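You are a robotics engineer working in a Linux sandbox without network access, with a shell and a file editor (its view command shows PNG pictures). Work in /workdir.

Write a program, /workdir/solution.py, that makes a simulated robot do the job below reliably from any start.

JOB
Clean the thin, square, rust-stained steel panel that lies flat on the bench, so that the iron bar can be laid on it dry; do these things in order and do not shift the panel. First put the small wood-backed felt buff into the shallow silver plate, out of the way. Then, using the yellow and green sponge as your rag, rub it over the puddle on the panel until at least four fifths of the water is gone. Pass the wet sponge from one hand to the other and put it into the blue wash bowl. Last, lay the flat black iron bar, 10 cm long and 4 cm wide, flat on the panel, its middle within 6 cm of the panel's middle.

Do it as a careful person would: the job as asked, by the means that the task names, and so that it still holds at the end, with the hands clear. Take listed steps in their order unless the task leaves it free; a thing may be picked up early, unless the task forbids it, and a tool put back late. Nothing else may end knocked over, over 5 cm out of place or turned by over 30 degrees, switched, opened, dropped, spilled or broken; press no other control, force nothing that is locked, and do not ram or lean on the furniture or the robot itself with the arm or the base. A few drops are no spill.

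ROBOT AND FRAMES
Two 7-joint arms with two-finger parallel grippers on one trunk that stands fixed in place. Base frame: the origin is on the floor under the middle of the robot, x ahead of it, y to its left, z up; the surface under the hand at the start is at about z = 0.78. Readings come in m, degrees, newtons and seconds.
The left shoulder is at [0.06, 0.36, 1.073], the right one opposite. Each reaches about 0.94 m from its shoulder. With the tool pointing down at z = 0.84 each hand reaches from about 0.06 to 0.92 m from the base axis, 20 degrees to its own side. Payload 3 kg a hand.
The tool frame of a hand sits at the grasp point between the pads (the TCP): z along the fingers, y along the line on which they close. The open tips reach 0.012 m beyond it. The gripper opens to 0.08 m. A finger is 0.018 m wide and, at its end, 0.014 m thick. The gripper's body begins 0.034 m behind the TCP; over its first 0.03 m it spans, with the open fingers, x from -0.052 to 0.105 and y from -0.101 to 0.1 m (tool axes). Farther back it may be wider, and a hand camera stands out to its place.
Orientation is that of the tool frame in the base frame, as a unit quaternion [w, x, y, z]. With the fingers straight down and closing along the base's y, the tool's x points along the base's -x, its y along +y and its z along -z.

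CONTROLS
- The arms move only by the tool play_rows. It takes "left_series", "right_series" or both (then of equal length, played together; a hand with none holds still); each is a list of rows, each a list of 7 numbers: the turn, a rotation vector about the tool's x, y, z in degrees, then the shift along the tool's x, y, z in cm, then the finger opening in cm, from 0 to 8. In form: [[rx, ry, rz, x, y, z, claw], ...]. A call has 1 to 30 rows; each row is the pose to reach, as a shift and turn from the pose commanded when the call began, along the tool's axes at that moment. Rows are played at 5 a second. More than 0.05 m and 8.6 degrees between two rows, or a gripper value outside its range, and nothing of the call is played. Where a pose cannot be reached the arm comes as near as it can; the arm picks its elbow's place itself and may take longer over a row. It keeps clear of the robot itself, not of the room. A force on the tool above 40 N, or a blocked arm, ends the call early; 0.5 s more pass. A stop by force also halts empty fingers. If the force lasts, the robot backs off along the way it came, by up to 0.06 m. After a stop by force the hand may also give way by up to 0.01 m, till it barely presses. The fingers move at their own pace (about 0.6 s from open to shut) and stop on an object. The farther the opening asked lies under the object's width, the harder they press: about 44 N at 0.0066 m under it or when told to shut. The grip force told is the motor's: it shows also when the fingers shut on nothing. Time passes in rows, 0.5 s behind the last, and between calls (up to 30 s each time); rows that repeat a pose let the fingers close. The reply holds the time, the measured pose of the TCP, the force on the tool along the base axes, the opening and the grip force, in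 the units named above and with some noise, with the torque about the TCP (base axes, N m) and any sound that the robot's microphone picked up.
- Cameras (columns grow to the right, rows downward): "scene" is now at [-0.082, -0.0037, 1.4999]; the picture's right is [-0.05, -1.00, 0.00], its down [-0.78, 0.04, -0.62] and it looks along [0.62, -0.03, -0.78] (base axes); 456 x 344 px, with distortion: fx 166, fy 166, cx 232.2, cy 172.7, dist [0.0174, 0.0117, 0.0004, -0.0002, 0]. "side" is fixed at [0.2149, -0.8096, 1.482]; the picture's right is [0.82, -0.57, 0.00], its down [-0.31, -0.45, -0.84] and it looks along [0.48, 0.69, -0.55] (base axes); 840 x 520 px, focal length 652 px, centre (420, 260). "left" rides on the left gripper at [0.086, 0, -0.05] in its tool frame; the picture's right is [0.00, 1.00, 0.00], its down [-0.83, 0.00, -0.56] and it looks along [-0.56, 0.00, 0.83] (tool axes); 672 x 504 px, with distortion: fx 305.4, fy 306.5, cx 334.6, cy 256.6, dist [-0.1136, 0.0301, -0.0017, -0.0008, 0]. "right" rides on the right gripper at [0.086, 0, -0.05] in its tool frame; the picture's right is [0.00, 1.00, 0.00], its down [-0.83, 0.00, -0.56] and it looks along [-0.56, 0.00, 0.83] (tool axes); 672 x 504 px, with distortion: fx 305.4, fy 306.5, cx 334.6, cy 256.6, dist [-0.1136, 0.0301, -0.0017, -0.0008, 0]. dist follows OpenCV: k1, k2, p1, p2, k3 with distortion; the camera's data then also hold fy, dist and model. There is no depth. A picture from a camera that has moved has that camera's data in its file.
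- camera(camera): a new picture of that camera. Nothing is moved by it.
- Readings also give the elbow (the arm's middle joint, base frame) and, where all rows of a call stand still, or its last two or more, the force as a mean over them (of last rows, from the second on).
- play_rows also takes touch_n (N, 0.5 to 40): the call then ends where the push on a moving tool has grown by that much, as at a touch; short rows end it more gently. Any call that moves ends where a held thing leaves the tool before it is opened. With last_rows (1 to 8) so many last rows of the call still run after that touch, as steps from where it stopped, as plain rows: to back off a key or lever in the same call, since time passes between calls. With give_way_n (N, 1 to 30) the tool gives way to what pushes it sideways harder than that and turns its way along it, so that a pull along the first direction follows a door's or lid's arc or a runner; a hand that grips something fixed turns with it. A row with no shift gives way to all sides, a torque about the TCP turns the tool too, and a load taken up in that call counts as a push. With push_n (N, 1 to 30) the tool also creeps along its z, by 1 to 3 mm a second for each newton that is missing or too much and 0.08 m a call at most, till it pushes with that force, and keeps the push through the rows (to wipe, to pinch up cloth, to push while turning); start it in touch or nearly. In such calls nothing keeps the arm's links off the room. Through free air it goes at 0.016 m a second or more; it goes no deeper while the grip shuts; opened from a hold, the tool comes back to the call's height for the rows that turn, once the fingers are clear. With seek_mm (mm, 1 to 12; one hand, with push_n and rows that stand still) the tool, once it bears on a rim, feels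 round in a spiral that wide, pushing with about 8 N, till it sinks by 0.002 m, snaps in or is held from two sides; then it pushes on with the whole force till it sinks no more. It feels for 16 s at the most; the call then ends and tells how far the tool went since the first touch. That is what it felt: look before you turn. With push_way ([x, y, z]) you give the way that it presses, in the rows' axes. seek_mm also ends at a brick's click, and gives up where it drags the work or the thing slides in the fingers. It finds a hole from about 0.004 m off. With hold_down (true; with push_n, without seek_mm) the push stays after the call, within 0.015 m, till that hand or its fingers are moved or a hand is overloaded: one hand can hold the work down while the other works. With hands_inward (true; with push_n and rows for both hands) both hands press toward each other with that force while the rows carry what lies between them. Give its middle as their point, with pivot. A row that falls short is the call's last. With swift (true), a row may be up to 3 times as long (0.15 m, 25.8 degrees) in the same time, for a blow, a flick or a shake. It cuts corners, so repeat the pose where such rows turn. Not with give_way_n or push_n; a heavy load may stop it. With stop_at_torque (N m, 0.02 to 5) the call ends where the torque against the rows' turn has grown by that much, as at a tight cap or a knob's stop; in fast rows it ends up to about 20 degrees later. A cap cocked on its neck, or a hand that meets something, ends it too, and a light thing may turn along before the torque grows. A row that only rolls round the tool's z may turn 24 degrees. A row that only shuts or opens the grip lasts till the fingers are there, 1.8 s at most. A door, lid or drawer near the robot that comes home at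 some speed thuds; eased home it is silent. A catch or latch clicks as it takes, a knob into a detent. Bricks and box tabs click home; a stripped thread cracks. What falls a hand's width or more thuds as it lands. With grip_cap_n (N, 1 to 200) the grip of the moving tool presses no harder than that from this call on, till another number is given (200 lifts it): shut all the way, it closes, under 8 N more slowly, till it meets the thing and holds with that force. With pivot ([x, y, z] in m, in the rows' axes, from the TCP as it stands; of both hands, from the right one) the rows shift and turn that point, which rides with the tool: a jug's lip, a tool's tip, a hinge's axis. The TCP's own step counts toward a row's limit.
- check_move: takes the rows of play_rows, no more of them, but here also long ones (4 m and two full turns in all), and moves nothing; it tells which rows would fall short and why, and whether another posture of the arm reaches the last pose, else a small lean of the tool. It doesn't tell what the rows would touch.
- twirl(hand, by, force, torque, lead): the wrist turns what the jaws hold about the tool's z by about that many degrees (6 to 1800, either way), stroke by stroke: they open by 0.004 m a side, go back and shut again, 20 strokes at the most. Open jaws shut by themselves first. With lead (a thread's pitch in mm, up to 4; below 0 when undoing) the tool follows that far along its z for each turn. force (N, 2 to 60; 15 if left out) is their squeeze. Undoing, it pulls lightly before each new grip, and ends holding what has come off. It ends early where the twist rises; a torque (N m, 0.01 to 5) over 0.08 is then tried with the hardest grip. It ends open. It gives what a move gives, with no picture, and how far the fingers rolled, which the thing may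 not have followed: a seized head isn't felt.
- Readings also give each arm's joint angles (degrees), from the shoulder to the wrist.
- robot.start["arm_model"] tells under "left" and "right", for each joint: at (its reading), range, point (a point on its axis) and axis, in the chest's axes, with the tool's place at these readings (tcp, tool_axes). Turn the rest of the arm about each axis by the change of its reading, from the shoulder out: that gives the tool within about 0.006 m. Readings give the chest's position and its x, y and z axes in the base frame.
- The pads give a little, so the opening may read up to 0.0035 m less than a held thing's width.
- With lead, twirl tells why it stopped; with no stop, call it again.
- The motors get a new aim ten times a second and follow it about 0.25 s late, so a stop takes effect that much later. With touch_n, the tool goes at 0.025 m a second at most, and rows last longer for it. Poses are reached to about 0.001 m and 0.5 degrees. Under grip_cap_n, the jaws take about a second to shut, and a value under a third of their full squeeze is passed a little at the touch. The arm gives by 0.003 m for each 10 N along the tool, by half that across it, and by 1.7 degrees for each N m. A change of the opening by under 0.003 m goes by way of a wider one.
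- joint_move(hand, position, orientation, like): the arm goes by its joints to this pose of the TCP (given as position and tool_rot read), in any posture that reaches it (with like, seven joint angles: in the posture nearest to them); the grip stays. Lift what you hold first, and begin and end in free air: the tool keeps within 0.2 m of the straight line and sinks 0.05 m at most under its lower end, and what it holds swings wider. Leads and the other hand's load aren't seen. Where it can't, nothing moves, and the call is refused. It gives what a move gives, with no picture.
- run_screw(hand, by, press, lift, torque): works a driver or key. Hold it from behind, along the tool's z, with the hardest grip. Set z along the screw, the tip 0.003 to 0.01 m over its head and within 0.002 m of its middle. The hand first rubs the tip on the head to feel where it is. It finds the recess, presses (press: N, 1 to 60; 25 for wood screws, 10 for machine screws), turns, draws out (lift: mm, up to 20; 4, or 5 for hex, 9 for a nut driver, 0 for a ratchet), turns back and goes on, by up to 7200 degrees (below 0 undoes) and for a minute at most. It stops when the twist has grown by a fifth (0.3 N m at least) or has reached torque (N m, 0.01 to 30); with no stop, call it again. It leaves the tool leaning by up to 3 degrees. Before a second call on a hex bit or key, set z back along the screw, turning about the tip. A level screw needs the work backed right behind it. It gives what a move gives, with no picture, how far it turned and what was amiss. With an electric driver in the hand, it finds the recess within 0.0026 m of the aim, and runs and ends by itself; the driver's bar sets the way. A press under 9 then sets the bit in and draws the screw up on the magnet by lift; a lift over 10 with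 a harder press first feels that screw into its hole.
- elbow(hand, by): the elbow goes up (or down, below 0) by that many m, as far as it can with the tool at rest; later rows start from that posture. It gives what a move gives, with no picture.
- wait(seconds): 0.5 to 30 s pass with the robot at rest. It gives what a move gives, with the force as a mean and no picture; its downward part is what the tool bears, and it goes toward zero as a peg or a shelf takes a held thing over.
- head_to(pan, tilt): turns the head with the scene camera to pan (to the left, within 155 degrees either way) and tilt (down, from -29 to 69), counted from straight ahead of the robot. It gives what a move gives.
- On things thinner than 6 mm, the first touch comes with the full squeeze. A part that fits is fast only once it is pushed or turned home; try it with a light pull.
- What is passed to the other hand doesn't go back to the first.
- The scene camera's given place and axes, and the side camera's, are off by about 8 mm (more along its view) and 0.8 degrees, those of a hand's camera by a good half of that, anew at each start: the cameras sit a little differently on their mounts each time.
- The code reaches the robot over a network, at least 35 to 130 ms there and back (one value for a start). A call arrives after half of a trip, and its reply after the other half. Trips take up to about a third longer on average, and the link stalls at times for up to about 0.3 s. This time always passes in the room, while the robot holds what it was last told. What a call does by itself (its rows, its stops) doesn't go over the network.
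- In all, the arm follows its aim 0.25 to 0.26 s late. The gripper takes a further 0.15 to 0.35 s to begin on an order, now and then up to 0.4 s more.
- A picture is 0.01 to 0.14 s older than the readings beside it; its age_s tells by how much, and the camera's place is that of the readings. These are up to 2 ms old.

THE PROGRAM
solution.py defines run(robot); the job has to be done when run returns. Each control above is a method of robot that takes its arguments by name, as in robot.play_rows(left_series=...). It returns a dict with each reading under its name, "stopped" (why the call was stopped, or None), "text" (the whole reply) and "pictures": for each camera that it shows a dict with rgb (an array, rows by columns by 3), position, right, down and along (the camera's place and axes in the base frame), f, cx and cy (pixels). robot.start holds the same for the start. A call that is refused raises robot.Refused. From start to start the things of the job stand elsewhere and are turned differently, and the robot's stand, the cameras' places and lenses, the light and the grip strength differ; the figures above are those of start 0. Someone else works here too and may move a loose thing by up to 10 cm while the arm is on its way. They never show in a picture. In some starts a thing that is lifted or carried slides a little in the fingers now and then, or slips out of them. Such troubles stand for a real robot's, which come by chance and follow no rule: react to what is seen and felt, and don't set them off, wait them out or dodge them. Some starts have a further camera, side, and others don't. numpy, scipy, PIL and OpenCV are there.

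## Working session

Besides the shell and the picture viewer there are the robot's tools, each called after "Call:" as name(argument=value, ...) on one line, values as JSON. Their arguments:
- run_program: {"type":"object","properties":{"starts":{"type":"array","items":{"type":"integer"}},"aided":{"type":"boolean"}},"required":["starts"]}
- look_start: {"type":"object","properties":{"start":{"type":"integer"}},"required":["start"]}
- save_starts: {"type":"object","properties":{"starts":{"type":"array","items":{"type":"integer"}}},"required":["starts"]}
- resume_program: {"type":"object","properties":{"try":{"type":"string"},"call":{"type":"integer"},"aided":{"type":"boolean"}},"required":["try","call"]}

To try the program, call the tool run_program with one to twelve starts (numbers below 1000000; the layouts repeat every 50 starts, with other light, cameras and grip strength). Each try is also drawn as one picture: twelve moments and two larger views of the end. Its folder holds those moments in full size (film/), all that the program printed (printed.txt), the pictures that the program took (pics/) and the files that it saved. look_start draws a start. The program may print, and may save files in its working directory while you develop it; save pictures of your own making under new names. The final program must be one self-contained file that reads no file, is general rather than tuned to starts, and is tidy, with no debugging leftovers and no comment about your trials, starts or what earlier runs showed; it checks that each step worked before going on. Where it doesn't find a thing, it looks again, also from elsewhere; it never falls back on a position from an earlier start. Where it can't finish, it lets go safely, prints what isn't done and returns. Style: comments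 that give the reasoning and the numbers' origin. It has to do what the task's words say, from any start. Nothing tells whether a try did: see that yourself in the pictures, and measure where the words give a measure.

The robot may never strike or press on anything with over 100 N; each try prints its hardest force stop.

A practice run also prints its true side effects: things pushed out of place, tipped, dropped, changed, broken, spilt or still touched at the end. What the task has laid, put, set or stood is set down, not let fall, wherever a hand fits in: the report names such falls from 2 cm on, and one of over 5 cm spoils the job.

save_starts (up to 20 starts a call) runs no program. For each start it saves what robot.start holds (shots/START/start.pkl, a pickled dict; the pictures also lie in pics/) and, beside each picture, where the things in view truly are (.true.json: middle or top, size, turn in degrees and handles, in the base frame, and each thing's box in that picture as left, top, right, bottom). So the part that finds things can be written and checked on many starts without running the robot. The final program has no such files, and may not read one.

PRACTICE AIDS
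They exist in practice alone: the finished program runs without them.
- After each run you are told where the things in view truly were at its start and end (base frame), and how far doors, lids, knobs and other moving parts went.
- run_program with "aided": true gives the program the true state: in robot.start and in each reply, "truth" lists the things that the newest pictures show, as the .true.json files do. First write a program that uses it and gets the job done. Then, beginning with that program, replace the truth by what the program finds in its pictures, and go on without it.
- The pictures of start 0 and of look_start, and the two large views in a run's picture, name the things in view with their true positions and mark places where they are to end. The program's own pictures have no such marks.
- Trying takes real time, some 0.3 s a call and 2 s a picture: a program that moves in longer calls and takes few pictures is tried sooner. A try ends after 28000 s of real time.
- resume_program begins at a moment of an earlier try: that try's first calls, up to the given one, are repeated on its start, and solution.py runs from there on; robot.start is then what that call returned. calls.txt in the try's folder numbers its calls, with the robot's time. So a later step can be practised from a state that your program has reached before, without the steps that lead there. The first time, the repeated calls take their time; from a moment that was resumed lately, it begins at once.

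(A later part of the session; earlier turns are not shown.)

```bash
cd /workdir && sed -n 420,860p solution.py
```

```text
        labels, count = ndimage.label(ndimage.binary_fill_holes(ndimage.binary_closing(wet, np.ones((7, 7)))))
        return sorted((grid[labels == n + 1] for n in range(count)), key=len, reverse=True)


# ---------------------------------------------------------------- the arms

class Trouble(Exception):
    """An attempt went wrong; a fresh look and another attempt may mend it."""


class OutOfReach(Trouble):
    """No pose of this hand does what is wanted."""


HANDS = ("left", "right")
SIDE = {"left": 1.0, "right": -1.0}
OTHER = {"left": "right", "right": "left"}

# The gripper's measures, from the task (tool frame).  Its body is a slab with a narrow box on its back.
OPEN = 0.08
TIP = 0.012             # the tips reach this far beyond the TCP
PALM = 0.034            # the body begins this far behind it
BODY = np.vstack([box((-0.032, 0.0, 0.032), np.linspace(-0.101, 0.101, 11), (-PALM, -0.065, -0.1)),
                  box((-0.052, 0.052), (-0.025, 0.0, 0.025), (-PALM, -0.065, -0.1))])
HAND_CAMERA = box((0.07, 0.088, 0.105), (-0.018, 0.0, 0.018), (-PALM, -0.065))
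WRIST = box((-0.07, 0.07), (-0.07, 0.07), (-0.1, -0.3))

FREE_SPEED = 0.22       # m/s at the fastest; rows allow 0.25
LOADED_SPEED = 0.16
ROW_TIME = 0.2
ROW_TURN = 7.5          # rows allow 8.6 degrees
MOST_ROWS = 28          # of the 30 in a call, two are kept for coming to rest


def fingers(opening, margin=0.0):
    """Corner points of the two fingers, pad and root each, in the tool frame."""
    inner = opening / 2 - margin
    xs = (-0.01 - margin, 0.01 + margin)
    return [part for side in (1, -1) for part in (
        box(xs, (side * inner, side * (opening / 2 + 0.015 + margin)), (-0.012, TIP + margin)),
        box(xs, (side * inner, side * (opening / 2 + 0.028 + margin)), (-0.045, -0.012)))]


def pointing_down(yaw, lean=0.0):
    """At yaw 0 the camera is on the robot's side; a lean points the fingers away from the camera."""
    return turn("z", yaw) @ np.diag([-1.0, 1.0, -1.0]) @ turn("y", -lean)


def swing_and_yaw(hand, rotation):
    """The tool's swing away from straight down and its yaw, unwrapped to suit the last joint."""
    axis = np.cross(-UP, rotation[:, 2])
    swing = axis / max(np.linalg.norm(axis), 1e-9) * np.arccos(np.clip(-rotation[2, 2], -1, 1))
    level = Rotation.from_rotvec(-swing).as_matrix() @ rotation @ pointing_down(0)
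    lowest = -180 - 55 * SIDE[hand]     # the joint's range is centred about 55 degrees outward
    return swing, (np.degrees(np.arctan2(level[1, 0], level[0, 0])) - lowest) % 360 + lowest


@dataclass(frozen=True)
class Pose:
    position: np.ndarray
    rotation: np.ndarray

    def place(self, points):
        return points @ self.rotation.T + self.position

    def shifted(self, by):
        return Pose(self.position + by, self.rotation)

    def at_height(self, z):
        return self.shifted((z - self.position[2]) * UP)

    def gap_to(self, other):
        """(distance, angle) between two poses."""
        angle = Rotation.from_matrix(self.rotation.T @ other.rotation).magnitude()
        return np.linalg.norm(self.position - other.position), np.degrees(angle)


def between(hand, start, end, shares):
    """Poses on the straight way.  Swing and yaw are blended apart, so the wrist never winds up."""
    (swing0, yaw0), (swing1, yaw1) = (swing_and_yaw(hand, p.rotation) for p in (start, end))
    return [Pose(start.position + s * (end.position - start.position),
                 Rotation.from_rotvec(swing0 + s * (swing1 - swing0)).as_matrix()
                 @ pointing_down(yaw0 + s * (yaw1 - yaw0))) for s in shares]


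def strain(hand, pose):
    """How hard a pose is for the arm: near 0 if easy, infinite if out of reach.

    From the arm's model: the wrist lies 0.207 behind the TCP and 0.088 off the tool's axis,
    upper arm and forearm span 0.719 at most, and the last joint turns from -209 to 119.
    """
    to_shoulder = (0.06, 0.36 * SIDE[hand], 1.073) - (pose.position - 0.207 * pose.rotation[:, 2])
    axial = to_shoulder @ pose.rotation[:, 2]
    span = np.hypot(axial, np.linalg.norm(to_shoulder - axial * pose.rotation[:, 2]) - 0.088)
    bearing = np.degrees(np.arctan2(-to_shoulder[1], -to_shoulder[0]))
    last_joint = SIDE[hand] * (swing_and_yaw(hand, pose.rotation)[1] - bearing)
    if span > 0.71 or not -190 < last_joint < 105:
        return np.inf
    return 15 * max(span - 0.68, 0.25 - span, 0) + 0.3 * ((last_joint + 10) / 110) ** 2


@dataclass(frozen=True)
class Hold:
    """A thing in the fingers: a block in the tool frame, tilted about the closing axis."""
    kind: Kind
    size: np.ndarray
    middle: np.ndarray
    tilt: float

    def corners(self, margin=0.0):
        return box(*np.outer(self.size / 2 + margin, (-1, 1))) @ turn("y", self.tilt).T + self.middle

    def pose_for(self, middle, yaw):
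        """The hand's pose that has the thing level, with its middle at that point."""
        rotation = pointing_down(yaw, self.tilt)
        return Pose(middle - rotation @ self.middle, rotation)


class Arms:
    """Moves in the base frame; each one checks that it arrived and that the load is still held."""

    def __init__(self, robot, known):
        self.robot = robot
        self.known = known      # a load's entry follows the hand, so one that slips is sought there
        self.reading = robot.start
        self.asked = {hand: OPEN for hand in HANDS}
        self.holds = {hand: None for hand in HANDS}

    def pose(self, hand):
        w, *xyz = self.reading[hand + "_tool_rot"]
        return Pose(np.array(self.reading[hand + "_position"], float),
                    Rotation.from_quat([*xyz, w]).as_matrix())

    def opening(self, hand):
        return self.reading[hand + "_grip_width"]

    def grips(self, hand, hold):
        """Rigid things keep the fingers apart.  The sponge, held at a set opening, pushes back by 5 N."""
        if hold.kind is SPONGE:
            return self.reading[hand + "_grip_force"] > 1.5
        return self.opening(hand) > 0.6 * hold.size[1]

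    def _rows(self, hand, poses):
        now = self.pose(hand)
        return {hand + "_series": [
            [*Rotation.from_matrix(now.rotation.T @ pose.rotation).as_rotvec(degrees=True).tolist(),
             *(100 * now.rotation.T @ (pose.position - now.position)).tolist(),
             100 * self.asked[hand]] for pose in poses]}

    def _play(self, hand, poses, **options):
        """One call.  Returns whether it was ended by a force on the tool."""
        try:
            self.reading = self.robot.play_rows(**self._rows(hand, poses), **options)
        except self.robot.Refused as refusal:
            raise Trouble(f"a move was refused: {refusal}") from refusal
        lost = []
        for holder, hold in self.holds.items():
            if hold:
                spot, place = self.known[hold.kind], self.pose(holder).place(hold.middle)
                self.known[hold.kind] = replace(spot, middle=np.r_[place[:2], spot.middle[2]])
                if not self.grips(holder, hold):
                    self.holds[holder] = None
                    lost.append(f"the {hold.kind.name} is not in the {holder} hand")
        if lost:
            raise Trouble(", ".join(lost))
        why = self.reading["stopped"] or ""
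        return "force" in why or "block" in why

    def can_reach(self, hand, poses):
        """Ask the robot itself, which also knows its elbows and its own body."""
        way = []
        for start, end in zip([self.pose(hand), *poses], poses):
            way += between(hand, start, end, (1 / 3, 2 / 3, 1))
        try:
            return "fall short" not in self.robot.check_move(**self._rows(hand, way))["text"]
        except self.robot.Refused:
            return False

    def move(self, hand, target):
        """Straight through free air, easing in and out."""
        speed = LOADED_SPEED if self.holds[hand] else FREE_SPEED
        for _ in range(4):
            start = self.pose(hand)
            distance, angle = start.gap_to(target)
            if distance < 0.001 and angle < 0.5:
                return
            probes = between(hand, start, target, np.linspace(0, 1, 9))
            angle = 8 * max(a.gap_to(b)[1] for a, b in zip(probes, probes[1:]))
            # The eased way is 1.5 times faster in its middle than on average.
            rows = int(1.5 * max(distance / (speed * ROW_TIME), angle / ROW_TURN)) + 2
            calls = -(-rows // MOST_ROWS)
            time = np.linspace(0, 1, -(-rows // calls) + 1)[1:]
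            way = between(hand, start, target, time * time * (3 - 2 * time) / calls)
            if self._play(hand, way + way[-1:]):
                raise Trouble(f"the {hand} hand met something on its way")
            distance, angle = self.pose(hand).gap_to(target)
            if distance < 0.006 and angle < 2:
                return
        raise Trouble(f"the {hand} hand fell short of a pose")

    def straighten(self, hand):
        """Bring the elbow back upright.

        Between rest and bench the upper arm passes the vertical, where joints 1 and 3 line up.
        There a small slant of the elbow grows, until joint 1 is at its end.
        """
        angles = self.reading[hand + "_joint angles"]
        if abs(angles[2]) > 10:
            upright = [0, angles[1], 0, angles[3], 0, angles[5], 0]
            try:
                self.reading = self.robot.joint_move(hand=hand, position=self.reading[hand + "_position"],
                                                     orientation=self.reading[hand + "_tool_rot"], like=upright)
            except self.robot.Refused as refusal:
                print(f"the {hand} arm keeps its posture: {refusal}")

    def feel(self, hand, target, force, gently=0.015):
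        """Go straight toward target until the tool meets that force.  Returns whether it did.

        A stop takes effect 0.25 s late, so the last stretch (gently) goes at only 1 cm/s.
        """
        start = self.pose(hand)
        total = max(start.gap_to(target)[0], 1e-6)
        left = np.r_[np.arange(total, gently, -0.005)[1:], np.arange(min(gently, total), 0, -0.002), 0.0]
        way = between(hand, start, target, 1 - left / total)
        for first in range(0, len(way), MOST_ROWS):
            if self._play(hand, way[first:first + MOST_ROWS], touch_n=force):
                return True
        return False

    def slide(self, hand, shifts, force):
        """Pass through level shifts from the present pose at 6 cm/s, pressing down with that force."""
        origin, way = self.pose(hand), []
        for start, end in zip([np.zeros(3), *shifts], shifts):
            count = int(np.linalg.norm(end - start) / (0.06 * ROW_TIME)) + 1
            way += list(np.linspace(start, end, count + 1)[1:])
        for first in range(0, len(way), MOST_ROWS):
            level = origin.at_height(self.pose(hand).position[2])
            if self._play(hand, [level.shifted(s) for s in way[first:first + MOST_ROWS]], push_n=force):
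                raise Trouble(f"the {hand} hand caught on something while rubbing")

    def take(self, hand, hold):
        """Shut on a thing.  The sponge is only pinched to two thirds, so as not to wring it out."""
        self.asked[hand] = 0.65 * hold.size[1] if hold.kind is SPONGE else 0.0
        self.holds[hand] = hold
        self._play(hand, [self.pose(hand)] * 3)

    def release(self, hand, opening=OPEN):
        """Hold nothing, with the fingers that far apart."""
        self.holds[hand] = None
        if self.asked[hand] != opening:
            self.asked[hand] = opening
            self._play(hand, [self.pose(hand)] * 2)

    def view(self, hand, see_held=False):
        """A picture from that hand.  The margins of what is hidden cover the camera's 5 mm error."""
        own, other = self.pose(hand), self.pose(OTHER[hand])
        hidden = [own.place(part) for part in fingers(self.opening(hand), 0.004)]
        if see_held:
            hidden += [other.place(part) for part in fingers(self.opening(OTHER[hand]), 0.001)]
        else:
            hidden += [other.place(part) for part in (BODY, HAND_CAMERA, WRIST)]
            hidden += [self.pose(holder).place(hold.corners(0.006))
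                       for holder, hold in self.holds.items() if hold]
        return View(self.robot.camera(camera=hand)["pictures"][hand], hidden)


# ---------------------------------------------------------------- the job

SAFE_Z = BENCH_Z + 0.15     # an empty hand passes over the bowl, the tallest of the things, at 0.09
LIFT = 0.045                # loads travel this low, so that one that slips does not fall far
SURE = 0.8                  # clutter, wood and shadows match an outline less well than this
MOVED = 0.025               # two sightings of a thing at rest differ by less: 0.8 degrees over 1 m, and 8 mm
BARE = (0.05, 0.38)         # behind the bench's edge: from where a thing lies safely to where clutter is near
ATTEMPTS = 6

# (x, outward y, z, yaw) to look from.  The first is the hand's place of rest: out of the other
# hand's way, and the two cameras together see the whole work area.
LOOKOUTS = ((0.38, 0.30, 1.20, 0), (0.46, 0.16, 1.08, 0), (0.50, 0.42, 1.08, 0), (0.62, 0.22, 1.15, 20))

# The hands meet no nearer to the trunk than this, nearly face to face, with their cameras on top.
MEETING = np.array([0.46, 0.05, BENCH_Z + 0.16])
SLANT = 25      # by this much they miss facing each other; the sponge then hangs at that slant


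def lookout(hand, number):
    x, y, z, yaw = LOOKOUTS[number]
    return Pose(np.array([x, y * SIDE[hand], z]), pointing_down(-yaw * SIDE[hand]))


@dataclass(frozen=True)
class Grasp:
    """A way to take a thing from above, relative to the thing."""
    yaw: float      # 0 or 180: the fingers shut across its width; 90 or 270: along its length
    lean: float
    offset: float   # how far its middle lies toward the camera from the TCP
    depth: float    # of the TCP under its top

    def plan(self, spot):
        """The hand's pose at the grasp, and how the thing will then lie in it."""
        shape = spot.shape
        rotation = pointing_down(spot.yaw + self.yaw, self.lean)
        # The tips stay 2.5 mm above the thing's foot.
        tips = TIP * np.cos(np.radians(self.lean)) + 0.009 * abs(np.sin(np.radians(self.lean)))
        z = max(spot.top - self.depth, shape.foot + tips + 0.0025)
        pose = Pose(spot.middle - self.offset * pointing_down(spot.yaw + self.yaw)[:, 0], rotation).at_height(z)
        sides = (shape.width, shape.length) if self.yaw % 180 else (shape.length, shape.width)
        return pose, Hold(spot.kind, np.array([*sides, shape.height]),
                          rotation.T @ (spot.middle - pose.position), self.lean)


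class Job:
    def __init__(self, robot):
        self.known = {}         # Kind -> Spot where it was last seen or held
        self.arms = Arms(robot, self.known)
        self.edge = None        # x of the bench's front edge
        self.stood = set()      # kinds that were set down by hand since they were last taken
        self.first_water = 0    # square millimetres of water before any rubbing
        self.rubbed = False
        self.passed = False     # whether the right hand has had the sponge from the left

    # ---- looking

    def find(self, view, kind):
        """The thing's best match, or None.  Its other guises are tried unless its usual look is plain."""
        best = view.find(kind)
        for guise, host, margin in GUISES.get(kind, ()):
            if host in self.known and not (best and best.score > 0.93):
                spot = view.find(guise, self.known[host], margin)
                if spot and (not best or spot.score > best.score):
                    best = replace(spot, kind=kind)
        return best

    def survey(self, *needed):
        """Look over the bench with both hands, and from further places until the needed things are sure."""
        for hand in HANDS:
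            self.free(hand)
        ranks = {}
        for number, hand in itertools.product(range(len(LOOKOUTS)), HANDS):
            if number:
                if all(kind in ranks and self.known[kind].score >= SURE for kind in needed):
                    return
                self.travel(hand, lookout(hand, number))
            view = self.arms.view(hand)
            self.rest(hand)
            if not number:
                self.edge = view.bench_edge()
            for kind in needed if number else KINDS:
                if spot := self.find(view, kind):
                    # Of two clear sightings the nearer is the more exact.
                    rank = min(spot.score, SURE + 0.08) - 0.1 * np.linalg.norm(spot.middle - view.eye)
                    if rank > ranks.get(kind, 0):
                        self.known[kind], ranks[kind] = spot, rank
        if unseen := [kind.name for kind in needed if kind not in ranks]:
            raise Trouble(f"nowhere to be seen: {', '.join(unseen)}")

    def glance(self, hand, kinds):
        """Look from where the hand is.  Returns those of the kinds that were not seen."""
        view = self.arms.view(hand)
        # The bowl is always kept up to date, as the tall obstacle.
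        if BOWL not in kinds and (bowl := view.find(BOWL)) and bowl.score >= SURE:
            self.known[BOWL] = bowl
        unseen = []
        for kind in kinds:
            spot = self.find(view, kind)
            # A weak match is believed only within the 0.1 by which a thing may have been moved.
            if spot and (spot.score >= SURE or spot.apart(self.known[kind]) < 0.12):
                self.known[kind] = spot
            else:
                unseen.append(kind)
        return unseen

    def look_for(self, hand, *kinds):
        """Look from here, then from higher up, then with the other hand."""
        if unseen := self.glance(hand, kinds):
            here = self.arms.pose(hand)
            higher = here.at_height(max(here.position[2] + 0.08, SAFE_Z + 0.06))
            if strain(hand, higher) < np.inf:
                self.arms.move(hand, higher)
            for viewer in (hand, OTHER[hand]):
                unseen = unseen and self.glance(viewer, unseen)
        if unseen:
            raise Trouble(f"the {unseen[0].name} is not where it was")
        return self.known[kinds[0]]

    # ---- planning

    def clearance(self, hand, pose, hold=None, ignore=()):
        """Room between the hand with its load and the things that stand up from the bench."""
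        parts = [BODY, HAND_CAMERA, *fingers(hold.size[1] if hold else OPEN)]
        points = pose.place(np.vstack(parts + ([hold.corners()] if hold else [])))
        skipped = {PANEL, *ignore, *(held.kind for held in (hold, *self.arms.holds.values()) if held)}
        # The bowl, which could spill, is given a wider berth by twice the cameras' error.
        return min((spot.clearance(points) - 0.015 * (kind is BOWL)
                    for kind, spot in self.known.items() if kind not in skipped), default=1.0)

    def cost(self, hand, pose, hold=None, ignore=()):
        """How unwelcome a pose is; infinite if it is out of reach or collides."""
        body = pose.place(np.vstack([BODY, HAND_CAMERA]))
        room = self.clearance(hand, pose, hold, ignore)
        # Things count as solid up to their tops, which overstates the plate; hence some overlap passes.
        if room < -0.006 or body[:, 2].min() < BENCH_Z + 0.008:
            return np.inf
        # Clutter stands from 0.47 behind the bench's edge on: there the hand turns its thin side to it.
        return strain(hand, pose) + 60 * max(0.025 - room, 0) + 8 * max(body[:, 0].max() - self.edge - 0.47, 0)

    def choose(self, hand, options):
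        """Of (cost, pose, answer) triples, the answer of the cheapest that the arm can come down to."""
        for cost, pose, answer in sorted(options, key=lambda option: option[0])[:12]:
            if cost < np.inf and self.arms.can_reach(hand, [pose.at_height(SAFE_Z), pose]):
                return answer
        raise OutOfReach(f"the {hand} hand cannot get there")

    def placings(self, hand, hold, place, ignore):
        """(cost, pose, yaw) for each way round to stand a held thing on the point place."""
        now = swing_and_yaw(hand, self.arms.pose(hand).rotation)[1]
        options = []
        for yaw in range(0, 360, 15):
            pose = hold.pose_for(place + hold.size[2] / 2 * UP, yaw)
            turning = abs(swing_and_yaw(hand, pose.rotation)[1] - now) / 180
            options.append((self.cost(hand, pose, hold, ignore) + 0.2 * turning, pose, yaw))
        return options

    def grasps(self, hand, spot, place=None, ignore=()):
        """(cost, pose, Grasp) for each way to take a thing, and then to stand it on the point place."""
        # The sponge is held a little off its middle, to leave an end free for the other hand.
        offsets = {SPONGE: (0.008,), BAR: (0.0, 0.012, -0.012)}.get(spot.kind, (0.0,))
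        yaws = (0, 180, 90, 270) if spot.shape.length < OPEN - 0.02 else (0, 180)
        # The pads take the top 2 cm; 6 mm less keeps the tips above the plate's rim, where that is near.
        depths = (0.01, 0.004)
        options, onward = [], {}
        for yaw, lean, offset, depth in itertools.product(yaws, (0, 10, 18, -10, -20), offsets, depths):
            grasp = Grasp(yaw, lean, offset, depth)
            pose, hold = grasp.plan(spot)
            cost = (self.cost(hand, pose, ignore=(spot.kind,)) + abs(lean) / 40
                    + 0.25 * bool(yaw % 180) + 30 * abs(offset) + 45 * (depths[0] - depth))
            if place is not None and cost < np.inf:
                if lean not in onward:
                    onward[lean] = min(option[0] for option in self.placings(hand, hold, place, ignore))
                cost += onward[lean]
            options.append((cost, pose, grasp))
        return options
```

```bash
cd /workdir && sed -n 860,1300p solution.py
```

```text
        return options

    def rakings(self, hand, spot):
        """(cost, pose, (pose, push)) for each straight push after which the thing can be grasped."""
        shape, options = spot.shape, []
        others = [other for other in self.known.values() if other.outside(spot.middle) > 0]
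        nearest, farthest = min(self.edge + BARE[0], spot.middle[0]), max(self.edge + BARE[1], spot.middle[0])
        for quarter in range(4):
            heading = turn("z", spot.yaw + 90 * quarter)[:, 0]
            # The shut fingers reach 0.016 from the TCP at most and come down 8 mm behind the thing.
            behind = (shape.length, shape.width)[quarter % 2] / 2 + 0.024
            for distance in np.arange(0.02, 0.13, 0.02):
                moved = replace(spot, middle=spot.middle + distance * heading)
                outline = shape.vertices() @ turn("z", spot.yaw).T + moved.middle
                # It has to stay on the bench's bare front, and clear of the other things.
                if (not nearest <= moved.middle[0] <= farthest
                        or any(other.outside(outline).min() < 0.005 for other in others)):
                    break
                onward = min(option[0] for option in self.grasps(hand, moved)) + 5 * distance
                push = (distance + 0.012) * heading
                for yaw, lean in itertools.product(range(0, 360, 30), (0, 12, -12)):
                    pose = Grasp(yaw, lean, 0.0, 0.02).plan(spot)[0].shifted(0.002 * UP - behind * heading)
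                    cost = max(self.cost(hand, pose.shifted(share * push), ignore=(spot.kind,))
                               for share in (0, 0.5, 1))
                    options.append((cost + abs(lean) / 40 + onward, pose, (pose, push)))
        return options

    def free_place(self, hands, near):
        """A point on the bare front of the bench, near the given (x, y), that those hands reach."""
        held = {hold.kind for hold in self.arms.holds.values() if hold}

        def worth(place):
            if any(strain(hand, Pose(place + 0.02 * UP, pointing_down(0))) > 0.3 for hand in hands):
                return -np.inf
            # A thing needs 0.07 round its middle, and the hand's body 0.05 more next to the bowl.
            room = min((spot.outside(place) - 0.05 * (kind is BOWL)
                        for kind, spot in self.known.items() if kind not in held), default=1.0)
            return 5 * min(room, 0.07) - np.linalg.norm(place[:2] - near)

        xs = self.edge + np.arange(BARE[0] + 0.04, BARE[1] - 0.04, 0.02)
        return max(box(xs, np.arange(-0.42, 0.43, 0.02), [BENCH_Z]), key=worth)

    # ---- moving

    def travel(self, hand, target):
        """Up, across above all the things, and down; small corrections go directly."""
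        here, hold = self.arms.pose(hand), self.arms.holds[hand]
        # SAFE_Z allows for 0.03 that hangs under the TCP.
        height = SAFE_Z + (max(hold.corners()[:, 2].max() - 0.03, 0) if hold else 0)
        if np.linalg.norm((here.position - target.position)[:2]) > 0.025 or here.gap_to(target)[1] > 12:
            for pose in (here, target):
                if pose.position[2] < height - 0.01:
                    self.arms.move(hand, pose.at_height(height))
        self.arms.move(hand, target)

    def rest(self, hand):
        """Take an empty hand to its place of rest."""
        if not self.arms.holds[hand]:
            self.arms.release(hand)
            if self.arms.pose(hand).gap_to(lookout(hand, 0))[0] > 0.01:
                self.travel(hand, lookout(hand, 0))
                self.arms.straighten(hand)

    def free(self, hand):
        """Stand any load on the bare bench, and take the hand to its place of rest."""
        if self.arms.holds[hand]:
            place = self.free_place([hand], self.arms.pose(hand).position[:2])
            self.set_down(hand, self.bring(hand, place))
        self.rest(hand)

    def carry(self, hand, target):
        """Carry a load low over the bench: straight, or round a corner, or else over what is in the way."""
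        here, hold = self.arms.pose(hand), self.arms.holds[hand]
        at_ends = min(self.clearance(hand, pose, hold) for pose in (here, target)) - 0.002
        corners = [Pose(np.r_[x, pose.position[1:]], rotation)
                   for pose in between(hand, here, target, (0.25, 0.5, 0.75))
                   for x in self.edge + np.arange(*BARE, 0.03) for rotation in (pose.rotation, here.rotation)]
        corners.sort(key=lambda corner: here.gap_to(corner)[0] + corner.gap_to(target)[0])
        routes = [[target]] + [[corner, target] for corner in corners if strain(hand, corner) < 0.6]
        # A roomy way is preferred, but a tight one still beats a high one.
        for room, stops in itertools.product((min(0.015, at_ends), min(0.005, at_ends)), routes):
            way = (pose for start, end in zip([here, *stops], stops)
                   for pose in between(hand, start, end, np.linspace(0, 1, 12)))
            if all(self.clearance(hand, pose, hold) >= room for pose in way) and self.arms.can_reach(hand, stops):
                for stop in stops:
                    self.arms.move(hand, stop)
                return
        self.travel(hand, target)

    def pick(self, hand, kind, place=None, ignore=()):
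        """Take a thing and lift it.  It may be moved meanwhile, so it is seen last from just above."""
        spot, near = self.known[kind], False
        grasp = self.choose(hand, self.grasps(hand, spot, place, ignore))
        for _ in range(8):
            pose, hold = grasp.plan(spot)
            self.travel(hand, pose.at_height(spot.top + TIP + 0.025 if near else SAFE_Z))
            seen = self.look_for(hand, kind)
            twist = (seen.yaw - spot.yaw + 90) % 180 - 90
            steady = seen.apart(spot) < MOVED and abs(twist) < 12 and seen.shape == spot.shape
            spot = replace(seen, yaw=spot.yaw + twist)
            if steady and near:
                break
            if not steady:
                grasp = self.choose(hand, self.grasps(hand, spot, place, ignore))
            near = steady
        else:
            raise Trouble(f"the {kind.name} is seen at another place each time")
        pose, hold = grasp.plan(spot)
        self.straddle(hand, pose, spot.top)
        self.stood.discard(kind)
        self.arms.take(hand, hold)
        self.arms.move(hand, self.arms.pose(hand).shifted(LIFT * UP))

    def straddle(self, hand, pose, top):
        """Lower the open fingers round a thing whose top is at that height.

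        The sponge leaves 8 mm a side, which the camera's error can use up.  So a finger
        that comes down on the thing is tried again a little to either side.
        """
        for aside in (0.0, 0.007, -0.007):
            aim = pose.shifted(aside * pose.rotation[:, 1])
            self.arms.move(hand, aim.at_height(top + TIP + 0.012))
            if not self.arms.feel(hand, aim, 3, gently=0.008):
                return
            here = self.arms.pose(hand)
            if here.position[2] < aim.position[2] + 0.004:      # that was the bench
                self.arms.move(hand, here.shifted(0.002 * UP))
                return
            self.arms.move(hand, here.at_height(top + TIP + 0.012))
        raise Trouble(f"a finger of the {hand} hand keeps coming down on something")

    def bring(self, hand, place, ignore=()):
        """Carry the load to above the point place.  Returns the pose that would stand it there."""
        hold = self.arms.holds[hand]
        pose = self.choose(hand, [(cost, pose, pose) for cost, pose, _ in self.placings(hand, hold, place, ignore)])
        self.carry(hand, pose.shifted(LIFT * UP))
        return pose

    def follow(self, hand, kind, go):
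        """Go to above a thing by go(spot), and again if it was moved meanwhile.

        Returns go's answer, and the small level shift that the closer look adds to it.
        """
        for _ in range(4):
            aim = self.known[kind]
            answer = go(aim)
            seen = self.look_for(hand, kind)
            if seen.apart(aim) < MOVED:
                return answer, np.r_[(seen.middle - aim.middle)[:2], 0]
        raise Trouble(f"the {kind.name} is seen at another place each time")

    def set_down(self, hand, pose, force=3):
        """Lower the load until it bears, let go and rise.  It may sit higher or lower in the fingers by now."""
        hold = self.arms.holds[hand]
        self.arms.move(hand, pose.shifted(0.035 * UP))
        if not self.arms.feel(hand, pose.shifted(-0.012 * UP), force, gently=0.022):
            raise Trouble(f"nothing bears the {hold.kind.name} where it was to stand")
        # The fingers open only by a little at first, which keeps them off the plate's rim.
        self.arms.release(hand, min(hold.size[1] + 0.025, OPEN))
        self.stood.add(hold.kind)
        self.arms.move(hand, self.arms.pose(hand).at_height(SAFE_Z))
        self.arms.release(hand)

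    def rake(self, hand, kind):
        """Push a thing away from the bowl with shut fingers, to make room for the gripper's body."""
        def hover(spot):
            pose, push = self.choose(hand, self.rakings(hand, spot))
            self.travel(hand, pose.at_height(SAFE_Z))
            return pose, push

        (pose, push), shift = self.follow(hand, kind, hover)
        self.arms.release(hand, 0.0)
        if not self.arms.feel(hand, pose.shifted(shift), 3):
            # The bar, the heaviest thing, weighs 4.5 N: three times that means that it has met something.
            self.arms.feel(hand, pose.shifted(shift + push), 14, gently=0.0)
        self.arms.move(hand, self.arms.pose(hand).at_height(SAFE_Z))

    def fetch(self, hand, kind, place, ignore=()):
        """Pick a thing for the point place, after moving it to where this hand can take it if need be."""
        try:
            self.pick(hand, kind, place, ignore)
        except OutOfReach:
            self.rest(hand)
            spot = self.known[kind]
            if BOWL in self.known and self.known[BOWL].outside(spot.middle) < 0.12:     # the body's half width
                self.rake(hand, kind)
            elif kind is SPONGE and self.passed:
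                raise
            else:
                helper, between_hands = OTHER[hand], self.free_place(HANDS, spot.middle[:2])
                self.pick(helper, kind, between_hands)
                self.set_down(helper, self.bring(helper, between_hands))
            self.survey(kind)
            self.pick(hand, kind, place, ignore)

    def lies_in(self, kind, holder, within):
        return self.known[kind].apart(self.known[holder]) < within

    # ---- the steps; each returns whether it has seen its aim reached

    def stow_buff(self):
        within = 0.035      # the plate's flat floor is 0.09 across

        def floor(plate):
            return np.r_[plate.middle[:2], BENCH_Z + 0.003]

        if not self.arms.holds["left"]:
            self.survey(BUFF, PLATE, BOWL)      # the bowl as an obstacle
            # One that has merely fallen into the plate is taken up again and set down.
            if BUFF in self.stood and self.lies_in(BUFF, PLATE, within):
                return True
            self.fetch("left", BUFF, floor(self.known[PLATE]), (PLATE,))
        pose, shift = self.follow("left", PLATE, lambda plate: self.bring("left", floor(plate), (PLATE,)))
        self.set_down("left", pose.shifted(shift))
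        self.look_for("left", PLATE, BUFF)
        return self.lies_in(BUFF, PLATE, within)

    def inspect_panel(self):
        """The puddles on the panel, seen from close by with the right hand's camera."""
        if self.arms.holds["left"]:
            self.bring("left", self.free_place(["left"], (0.48, self.known[PANEL].middle[1] + 0.32)))
        for shift in ((-0.07, -0.08, 0.26), (-0.1, -0.12, 0.34), (-0.03, -0.02, 0.36)):
            self.travel("right", Pose(self.known[PANEL].middle + shift, pointing_down(0)))
            view = self.arms.view("right")
            if panel := view.find(PANEL):
                self.known[PANEL] = panel
                if (puddles := view.water(panel)) is not None:
                    self.rest("right")
                    return puddles
        raise Trouble("the panel cannot be seen whole")

    def rub(self, wet):
        """Set the sponge on a puddle's middle and rub to and fro over all of it."""
        middle = np.r_[wet.mean(axis=0), self.known[PANEL].top]
        hold = self.arms.holds["left"]
        # The hand needs room and reach at the strokes' ends too.
        ends = box((-0.025, 0.025), (-0.025, 0.025), [0])
        pose = self.choose("left", [
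            (cost + max(self.cost("left", pose.shifted(end), hold) for end in ends), pose, pose)
            for cost, pose, _ in self.placings("left", hold, middle, ())])
        # Strokes go the way the fingers shut, where they back the sponge and it cannot tip.
        stroke = pose.rotation[:, 1]
        lane = np.cross(UP, stroke)
        along, across = ((wet - middle[:2]) @ axis[:2] for axis in (stroke, lane))
        strokes = (min(along.min(), -0.02), max(along.max(), 0.02))
        # Lanes lie a third of the sponge's length apart at most, and it overhangs the outer ones.
        low, high = min(across.min() + 0.02, -0.008), max(across.max() - 0.02, 0.008)
        shifts = [offset * lane + end * stroke
                  for offset in np.linspace(low, high, int((high - low) / 0.03) + 2)
                  for end in (*strokes, *strokes)]
        self.carry("left", pose.shifted(0.03 * UP))
        if not self.arms.feel("left", pose.shifted(-0.01 * UP), 2, gently=0.018):
            raise Trouble("the sponge did not meet the panel")
        # 3 N drags the 0.8 kg panel with less than the bench's friction holds.
        self.arms.slide("left", shifts, 3)
        self.rubbed = True
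        self.arms.move("left", self.arms.pose("left").shifted(LIFT * UP))

    def dry_panel(self):
        if not self.arms.holds["left"]:
            self.survey(SPONGE, PANEL)
            self.fetch("left", SPONGE, self.known[PANEL].middle)
        for _ in range(4):
            puddles = self.inspect_panel()
            area = sum(map(len, puddles))
            if not self.rubbed:
                self.first_water = max(self.first_water, area)
            print(f"water on the panel: {area / 100:.1f} of {self.first_water / 100:.1f} cm2")
            # The task allows a fifth to stay; area is not quite volume, so a tenth is asked here.
            if self.rubbed and area <= 0.1 * self.first_water:
                return True
            # Where no water shows, the panel's middle is rubbed widely all the same.
            self.rub(puddles[0] if puddles else
                     self.known[PANEL].middle[:2] + box((-0.05, 0.05), (-0.05, 0.05), [0])[:, :2])
        return False

    def sponge_in_hand(self):
        """How the sponge now lies in the left hand, from both cameras: it may have slid or tipped."""
        hold, pose = self.arms.holds["left"], self.arms.pose("left")
        views = [self.arms.view(hand, see_held=True) for hand in HANDS]
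        maps = [view.maps(SPONGE.cue) for view in views]
        vertices = Shape(*hold.size, radius=0.008).vertices()

        def moved(p):
            return replace(hold, middle=hold.middle + (p[0], 0, p[1]), tilt=hold.tilt + p[2])

        def score(p):
            points = pose.place(vertices @ turn("y", moved(p).tilt).T + moved(p).middle)
            # From so near, a camera's 4 mm error shows: each gets that play, and the gap is doubled.
            merit = np.mean([max(view.merit(m, points + play * pose.rotation[:, 1], 2 * SPONGE.gap)
                                 for play in (-0.004, 0, 0.004)) for view, m in zip(views, maps)])
            return merit - 0.02 * np.sum(np.square(p / (0.02, 0.012, 25)))      # small slides are likelier

        guesses = box(np.linspace(-0.024, 0.024, 7), (-0.008, 0, 0.008, 0.016), (-30, -15, 0, 15, 30))
        return moved(climb(score, max(guesses, key=score), (0.004, 0.004, 7)))

    def meet(self):
        """The right hand takes the sponge's free end from the far side, across the same two faces.

        The gripper is wider than the bowl.  Held by one end and slanting down, the sponge
        reaches the water while the gripper's body is still above the rim.
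        """
        self.rest("right")
        # A sponge's length behind the edge, so that it would land on the bench if it slipped.
        place = np.r_[max(MEETING[0], self.edge + 0.1), MEETING[1:]]
        giver = Pose(place, turn("x", SLANT / 2 - 90) @ pointing_down(90))
        facing = giver.rotation @ turn("y", SLANT) @ np.diag([1.0, -1.0, -1.0])
        self.arms.move("left", self.arms.pose("left").at_height(MEETING[2]))
        self.arms.move("left", giver)

        def taker(hold):
            # 18 mm in from the end, 9 mm in from the far face, and clear of the left's 18 mm wide pads.
            point = hold.middle + turn("y", hold.tilt) @ (hold.size[0] / 2 - 0.018, 0, hold.size[2] / 2 - 0.009)
            point[0] = max(point[0], 0.029)
            return Pose(self.arms.pose("left").place(point), facing)

        self.arms.move("right", taker(self.arms.holds["left"]).shifted(-0.1 * facing[:, 2]))
        hold = self.sponge_in_hand()
        pose = taker(hold)
        self.arms.move("right", pose.shifted(-0.035 * facing[:, 2]))
        if self.arms.feel("right", pose, 4, gently=0.0):
            raise Trouble("the right hand bumped into the sponge")
        giver = self.arms.pose("left")
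        length = facing.T @ giver.rotation @ turn("y", hold.tilt)[:, 0]
        self.arms.take("right", replace(hold, middle=facing.T @ (giver.place(hold.middle) - pose.position),
                                        tilt=np.degrees(np.arctan2(-length[2], length[0]))))

    def pass_sponge(self):
        # Once the right hand has had the sponge, it never goes back to the left.
        if not (self.passed or self.arms.holds["right"]):
            if not self.arms.holds["left"]:
                self.survey(SPONGE)
                self.fetch("left", SPONGE, None)
            self.meet()
        self.arms.release("left")
        self.passed = True
        self.withdraw()
        return True

    def bowl_sponge(self):
        if not self.arms.holds["right"]:
            self.survey(SPONGE, BOWL)
            if self.lies_in(SPONGE, BOWL, 0.08):
                return True
            self.fetch("right", SPONGE, None)
        hold = self.arms.holds["right"]

        def hover(bowl):
            # The hand will be upright and as low as it can be, its body 5 mm above the rim.
            poses = [Pose(bowl.middle - rotation @ hold.middle, rotation).at_height(bowl.top - PALM + 0.005)
                     for rotation in map(pointing_down, range(0, 360, 15))]
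            pose = self.choose("right", [(self.cost("right", p, hold, (BOWL,)), p, p) for p in poses])
            self.travel("right", pose.at_height(bowl.top + 0.13))
            return pose

        pose, shift = self.follow("right", BOWL, hover)
        pose, rim = pose.shifted(shift), self.known[BOWL].top
        self.arms.move("right", pose.at_height(rim + 0.06))
        self.arms.feel("right", pose, 3, gently=0.01)
        if self.arms.pose("right").place(hold.corners())[:, 2].min() > rim - 0.03:
            raise Trouble("the sponge met something before it was down in the bowl")
        self.arms.release("right")
        self.arms.move("right", pose.at_height(rim + 0.13))
        self.look_for("right", BOWL, SPONGE)
        return self.lies_in(SPONGE, BOWL, 0.08)

    def lay_bar(self):
        within = 0.04       # the task's 0.06, less the cameras' error
        if not self.arms.holds["right"]:
            self.survey(BAR, PANEL)
            if BAR in self.stood and self.lies_in(BAR, PANEL, within):
                return True
            self.fetch("right", BAR, self.known[PANEL].middle)
        # 8 N is enough to turn a bar that has tipped in the fingers flat again before they open.
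        self.set_down("right", self.bring("right", self.known[PANEL].middle), force=8)
        self.survey(BAR, PANEL)
        return self.lies_in(BAR, PANEL, within)

    def keep_in_place(self):
        """The job has to hold at the end: what the last survey shows well off its place is put back."""
        return ((self.lies_in(BUFF, PLATE, 0.08) or self.stow_buff())
                and (self.lies_in(SPONGE, BOWL, 0.12) or self.bowl_sponge()))

    # ---- troubles

    def withdraw(self):
        """Empty hands open, back out along their fingers and go to rest."""
        for hand in HANDS:
            if not self.arms.holds[hand]:
                self.arms.release(hand)
                here = self.arms.pose(hand)
                if here.rotation[2, 2] > -0.7:      # it lies on its side, facing the other hand
                    self.arms.move(hand, here.shifted(-0.1 * here.rotation[:, 2]))
        for hand in HANDS:
            self.rest(hand)

    def recover(self, let_go):
        """Withdraw the empty hands.  With let_go, loads are stood on the bench as well."""
        try:
            self.withdraw()
            if let_go:
                for hand in HANDS:
                    self.free(hand)
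        except Trouble as trouble:
            print(f"trouble: {trouble}")

    def attempt(self, step):
        for number in range(ATTEMPTS):
            try:
                if step():
                    return True
            except Trouble as trouble:
                print(f"trouble: {trouble}")
                # A grasp that has failed three times over is given up for a new one.
                self.recover(let_go=number % 3 == 2)
        return False


def run(robot):
    job = Job(robot)
    steps = [("put the buff into the plate", job.stow_buff),
             ("wipe up the puddle", job.dry_panel),
             ("pass the sponge to the other hand", job.pass_sponge),
             ("put the sponge into the bowl", job.bowl_sponge),
             ("lay the bar on the panel", job.lay_bar),
             ("see that buff and sponge are still in place", job.keep_in_place)]
    while steps and job.attempt(steps[0][1]):
        print("done:", steps.pop(0)[0])
    job.recover(let_go=True)
    for name, _ in steps:
        print("NOT DONE:", name)
```

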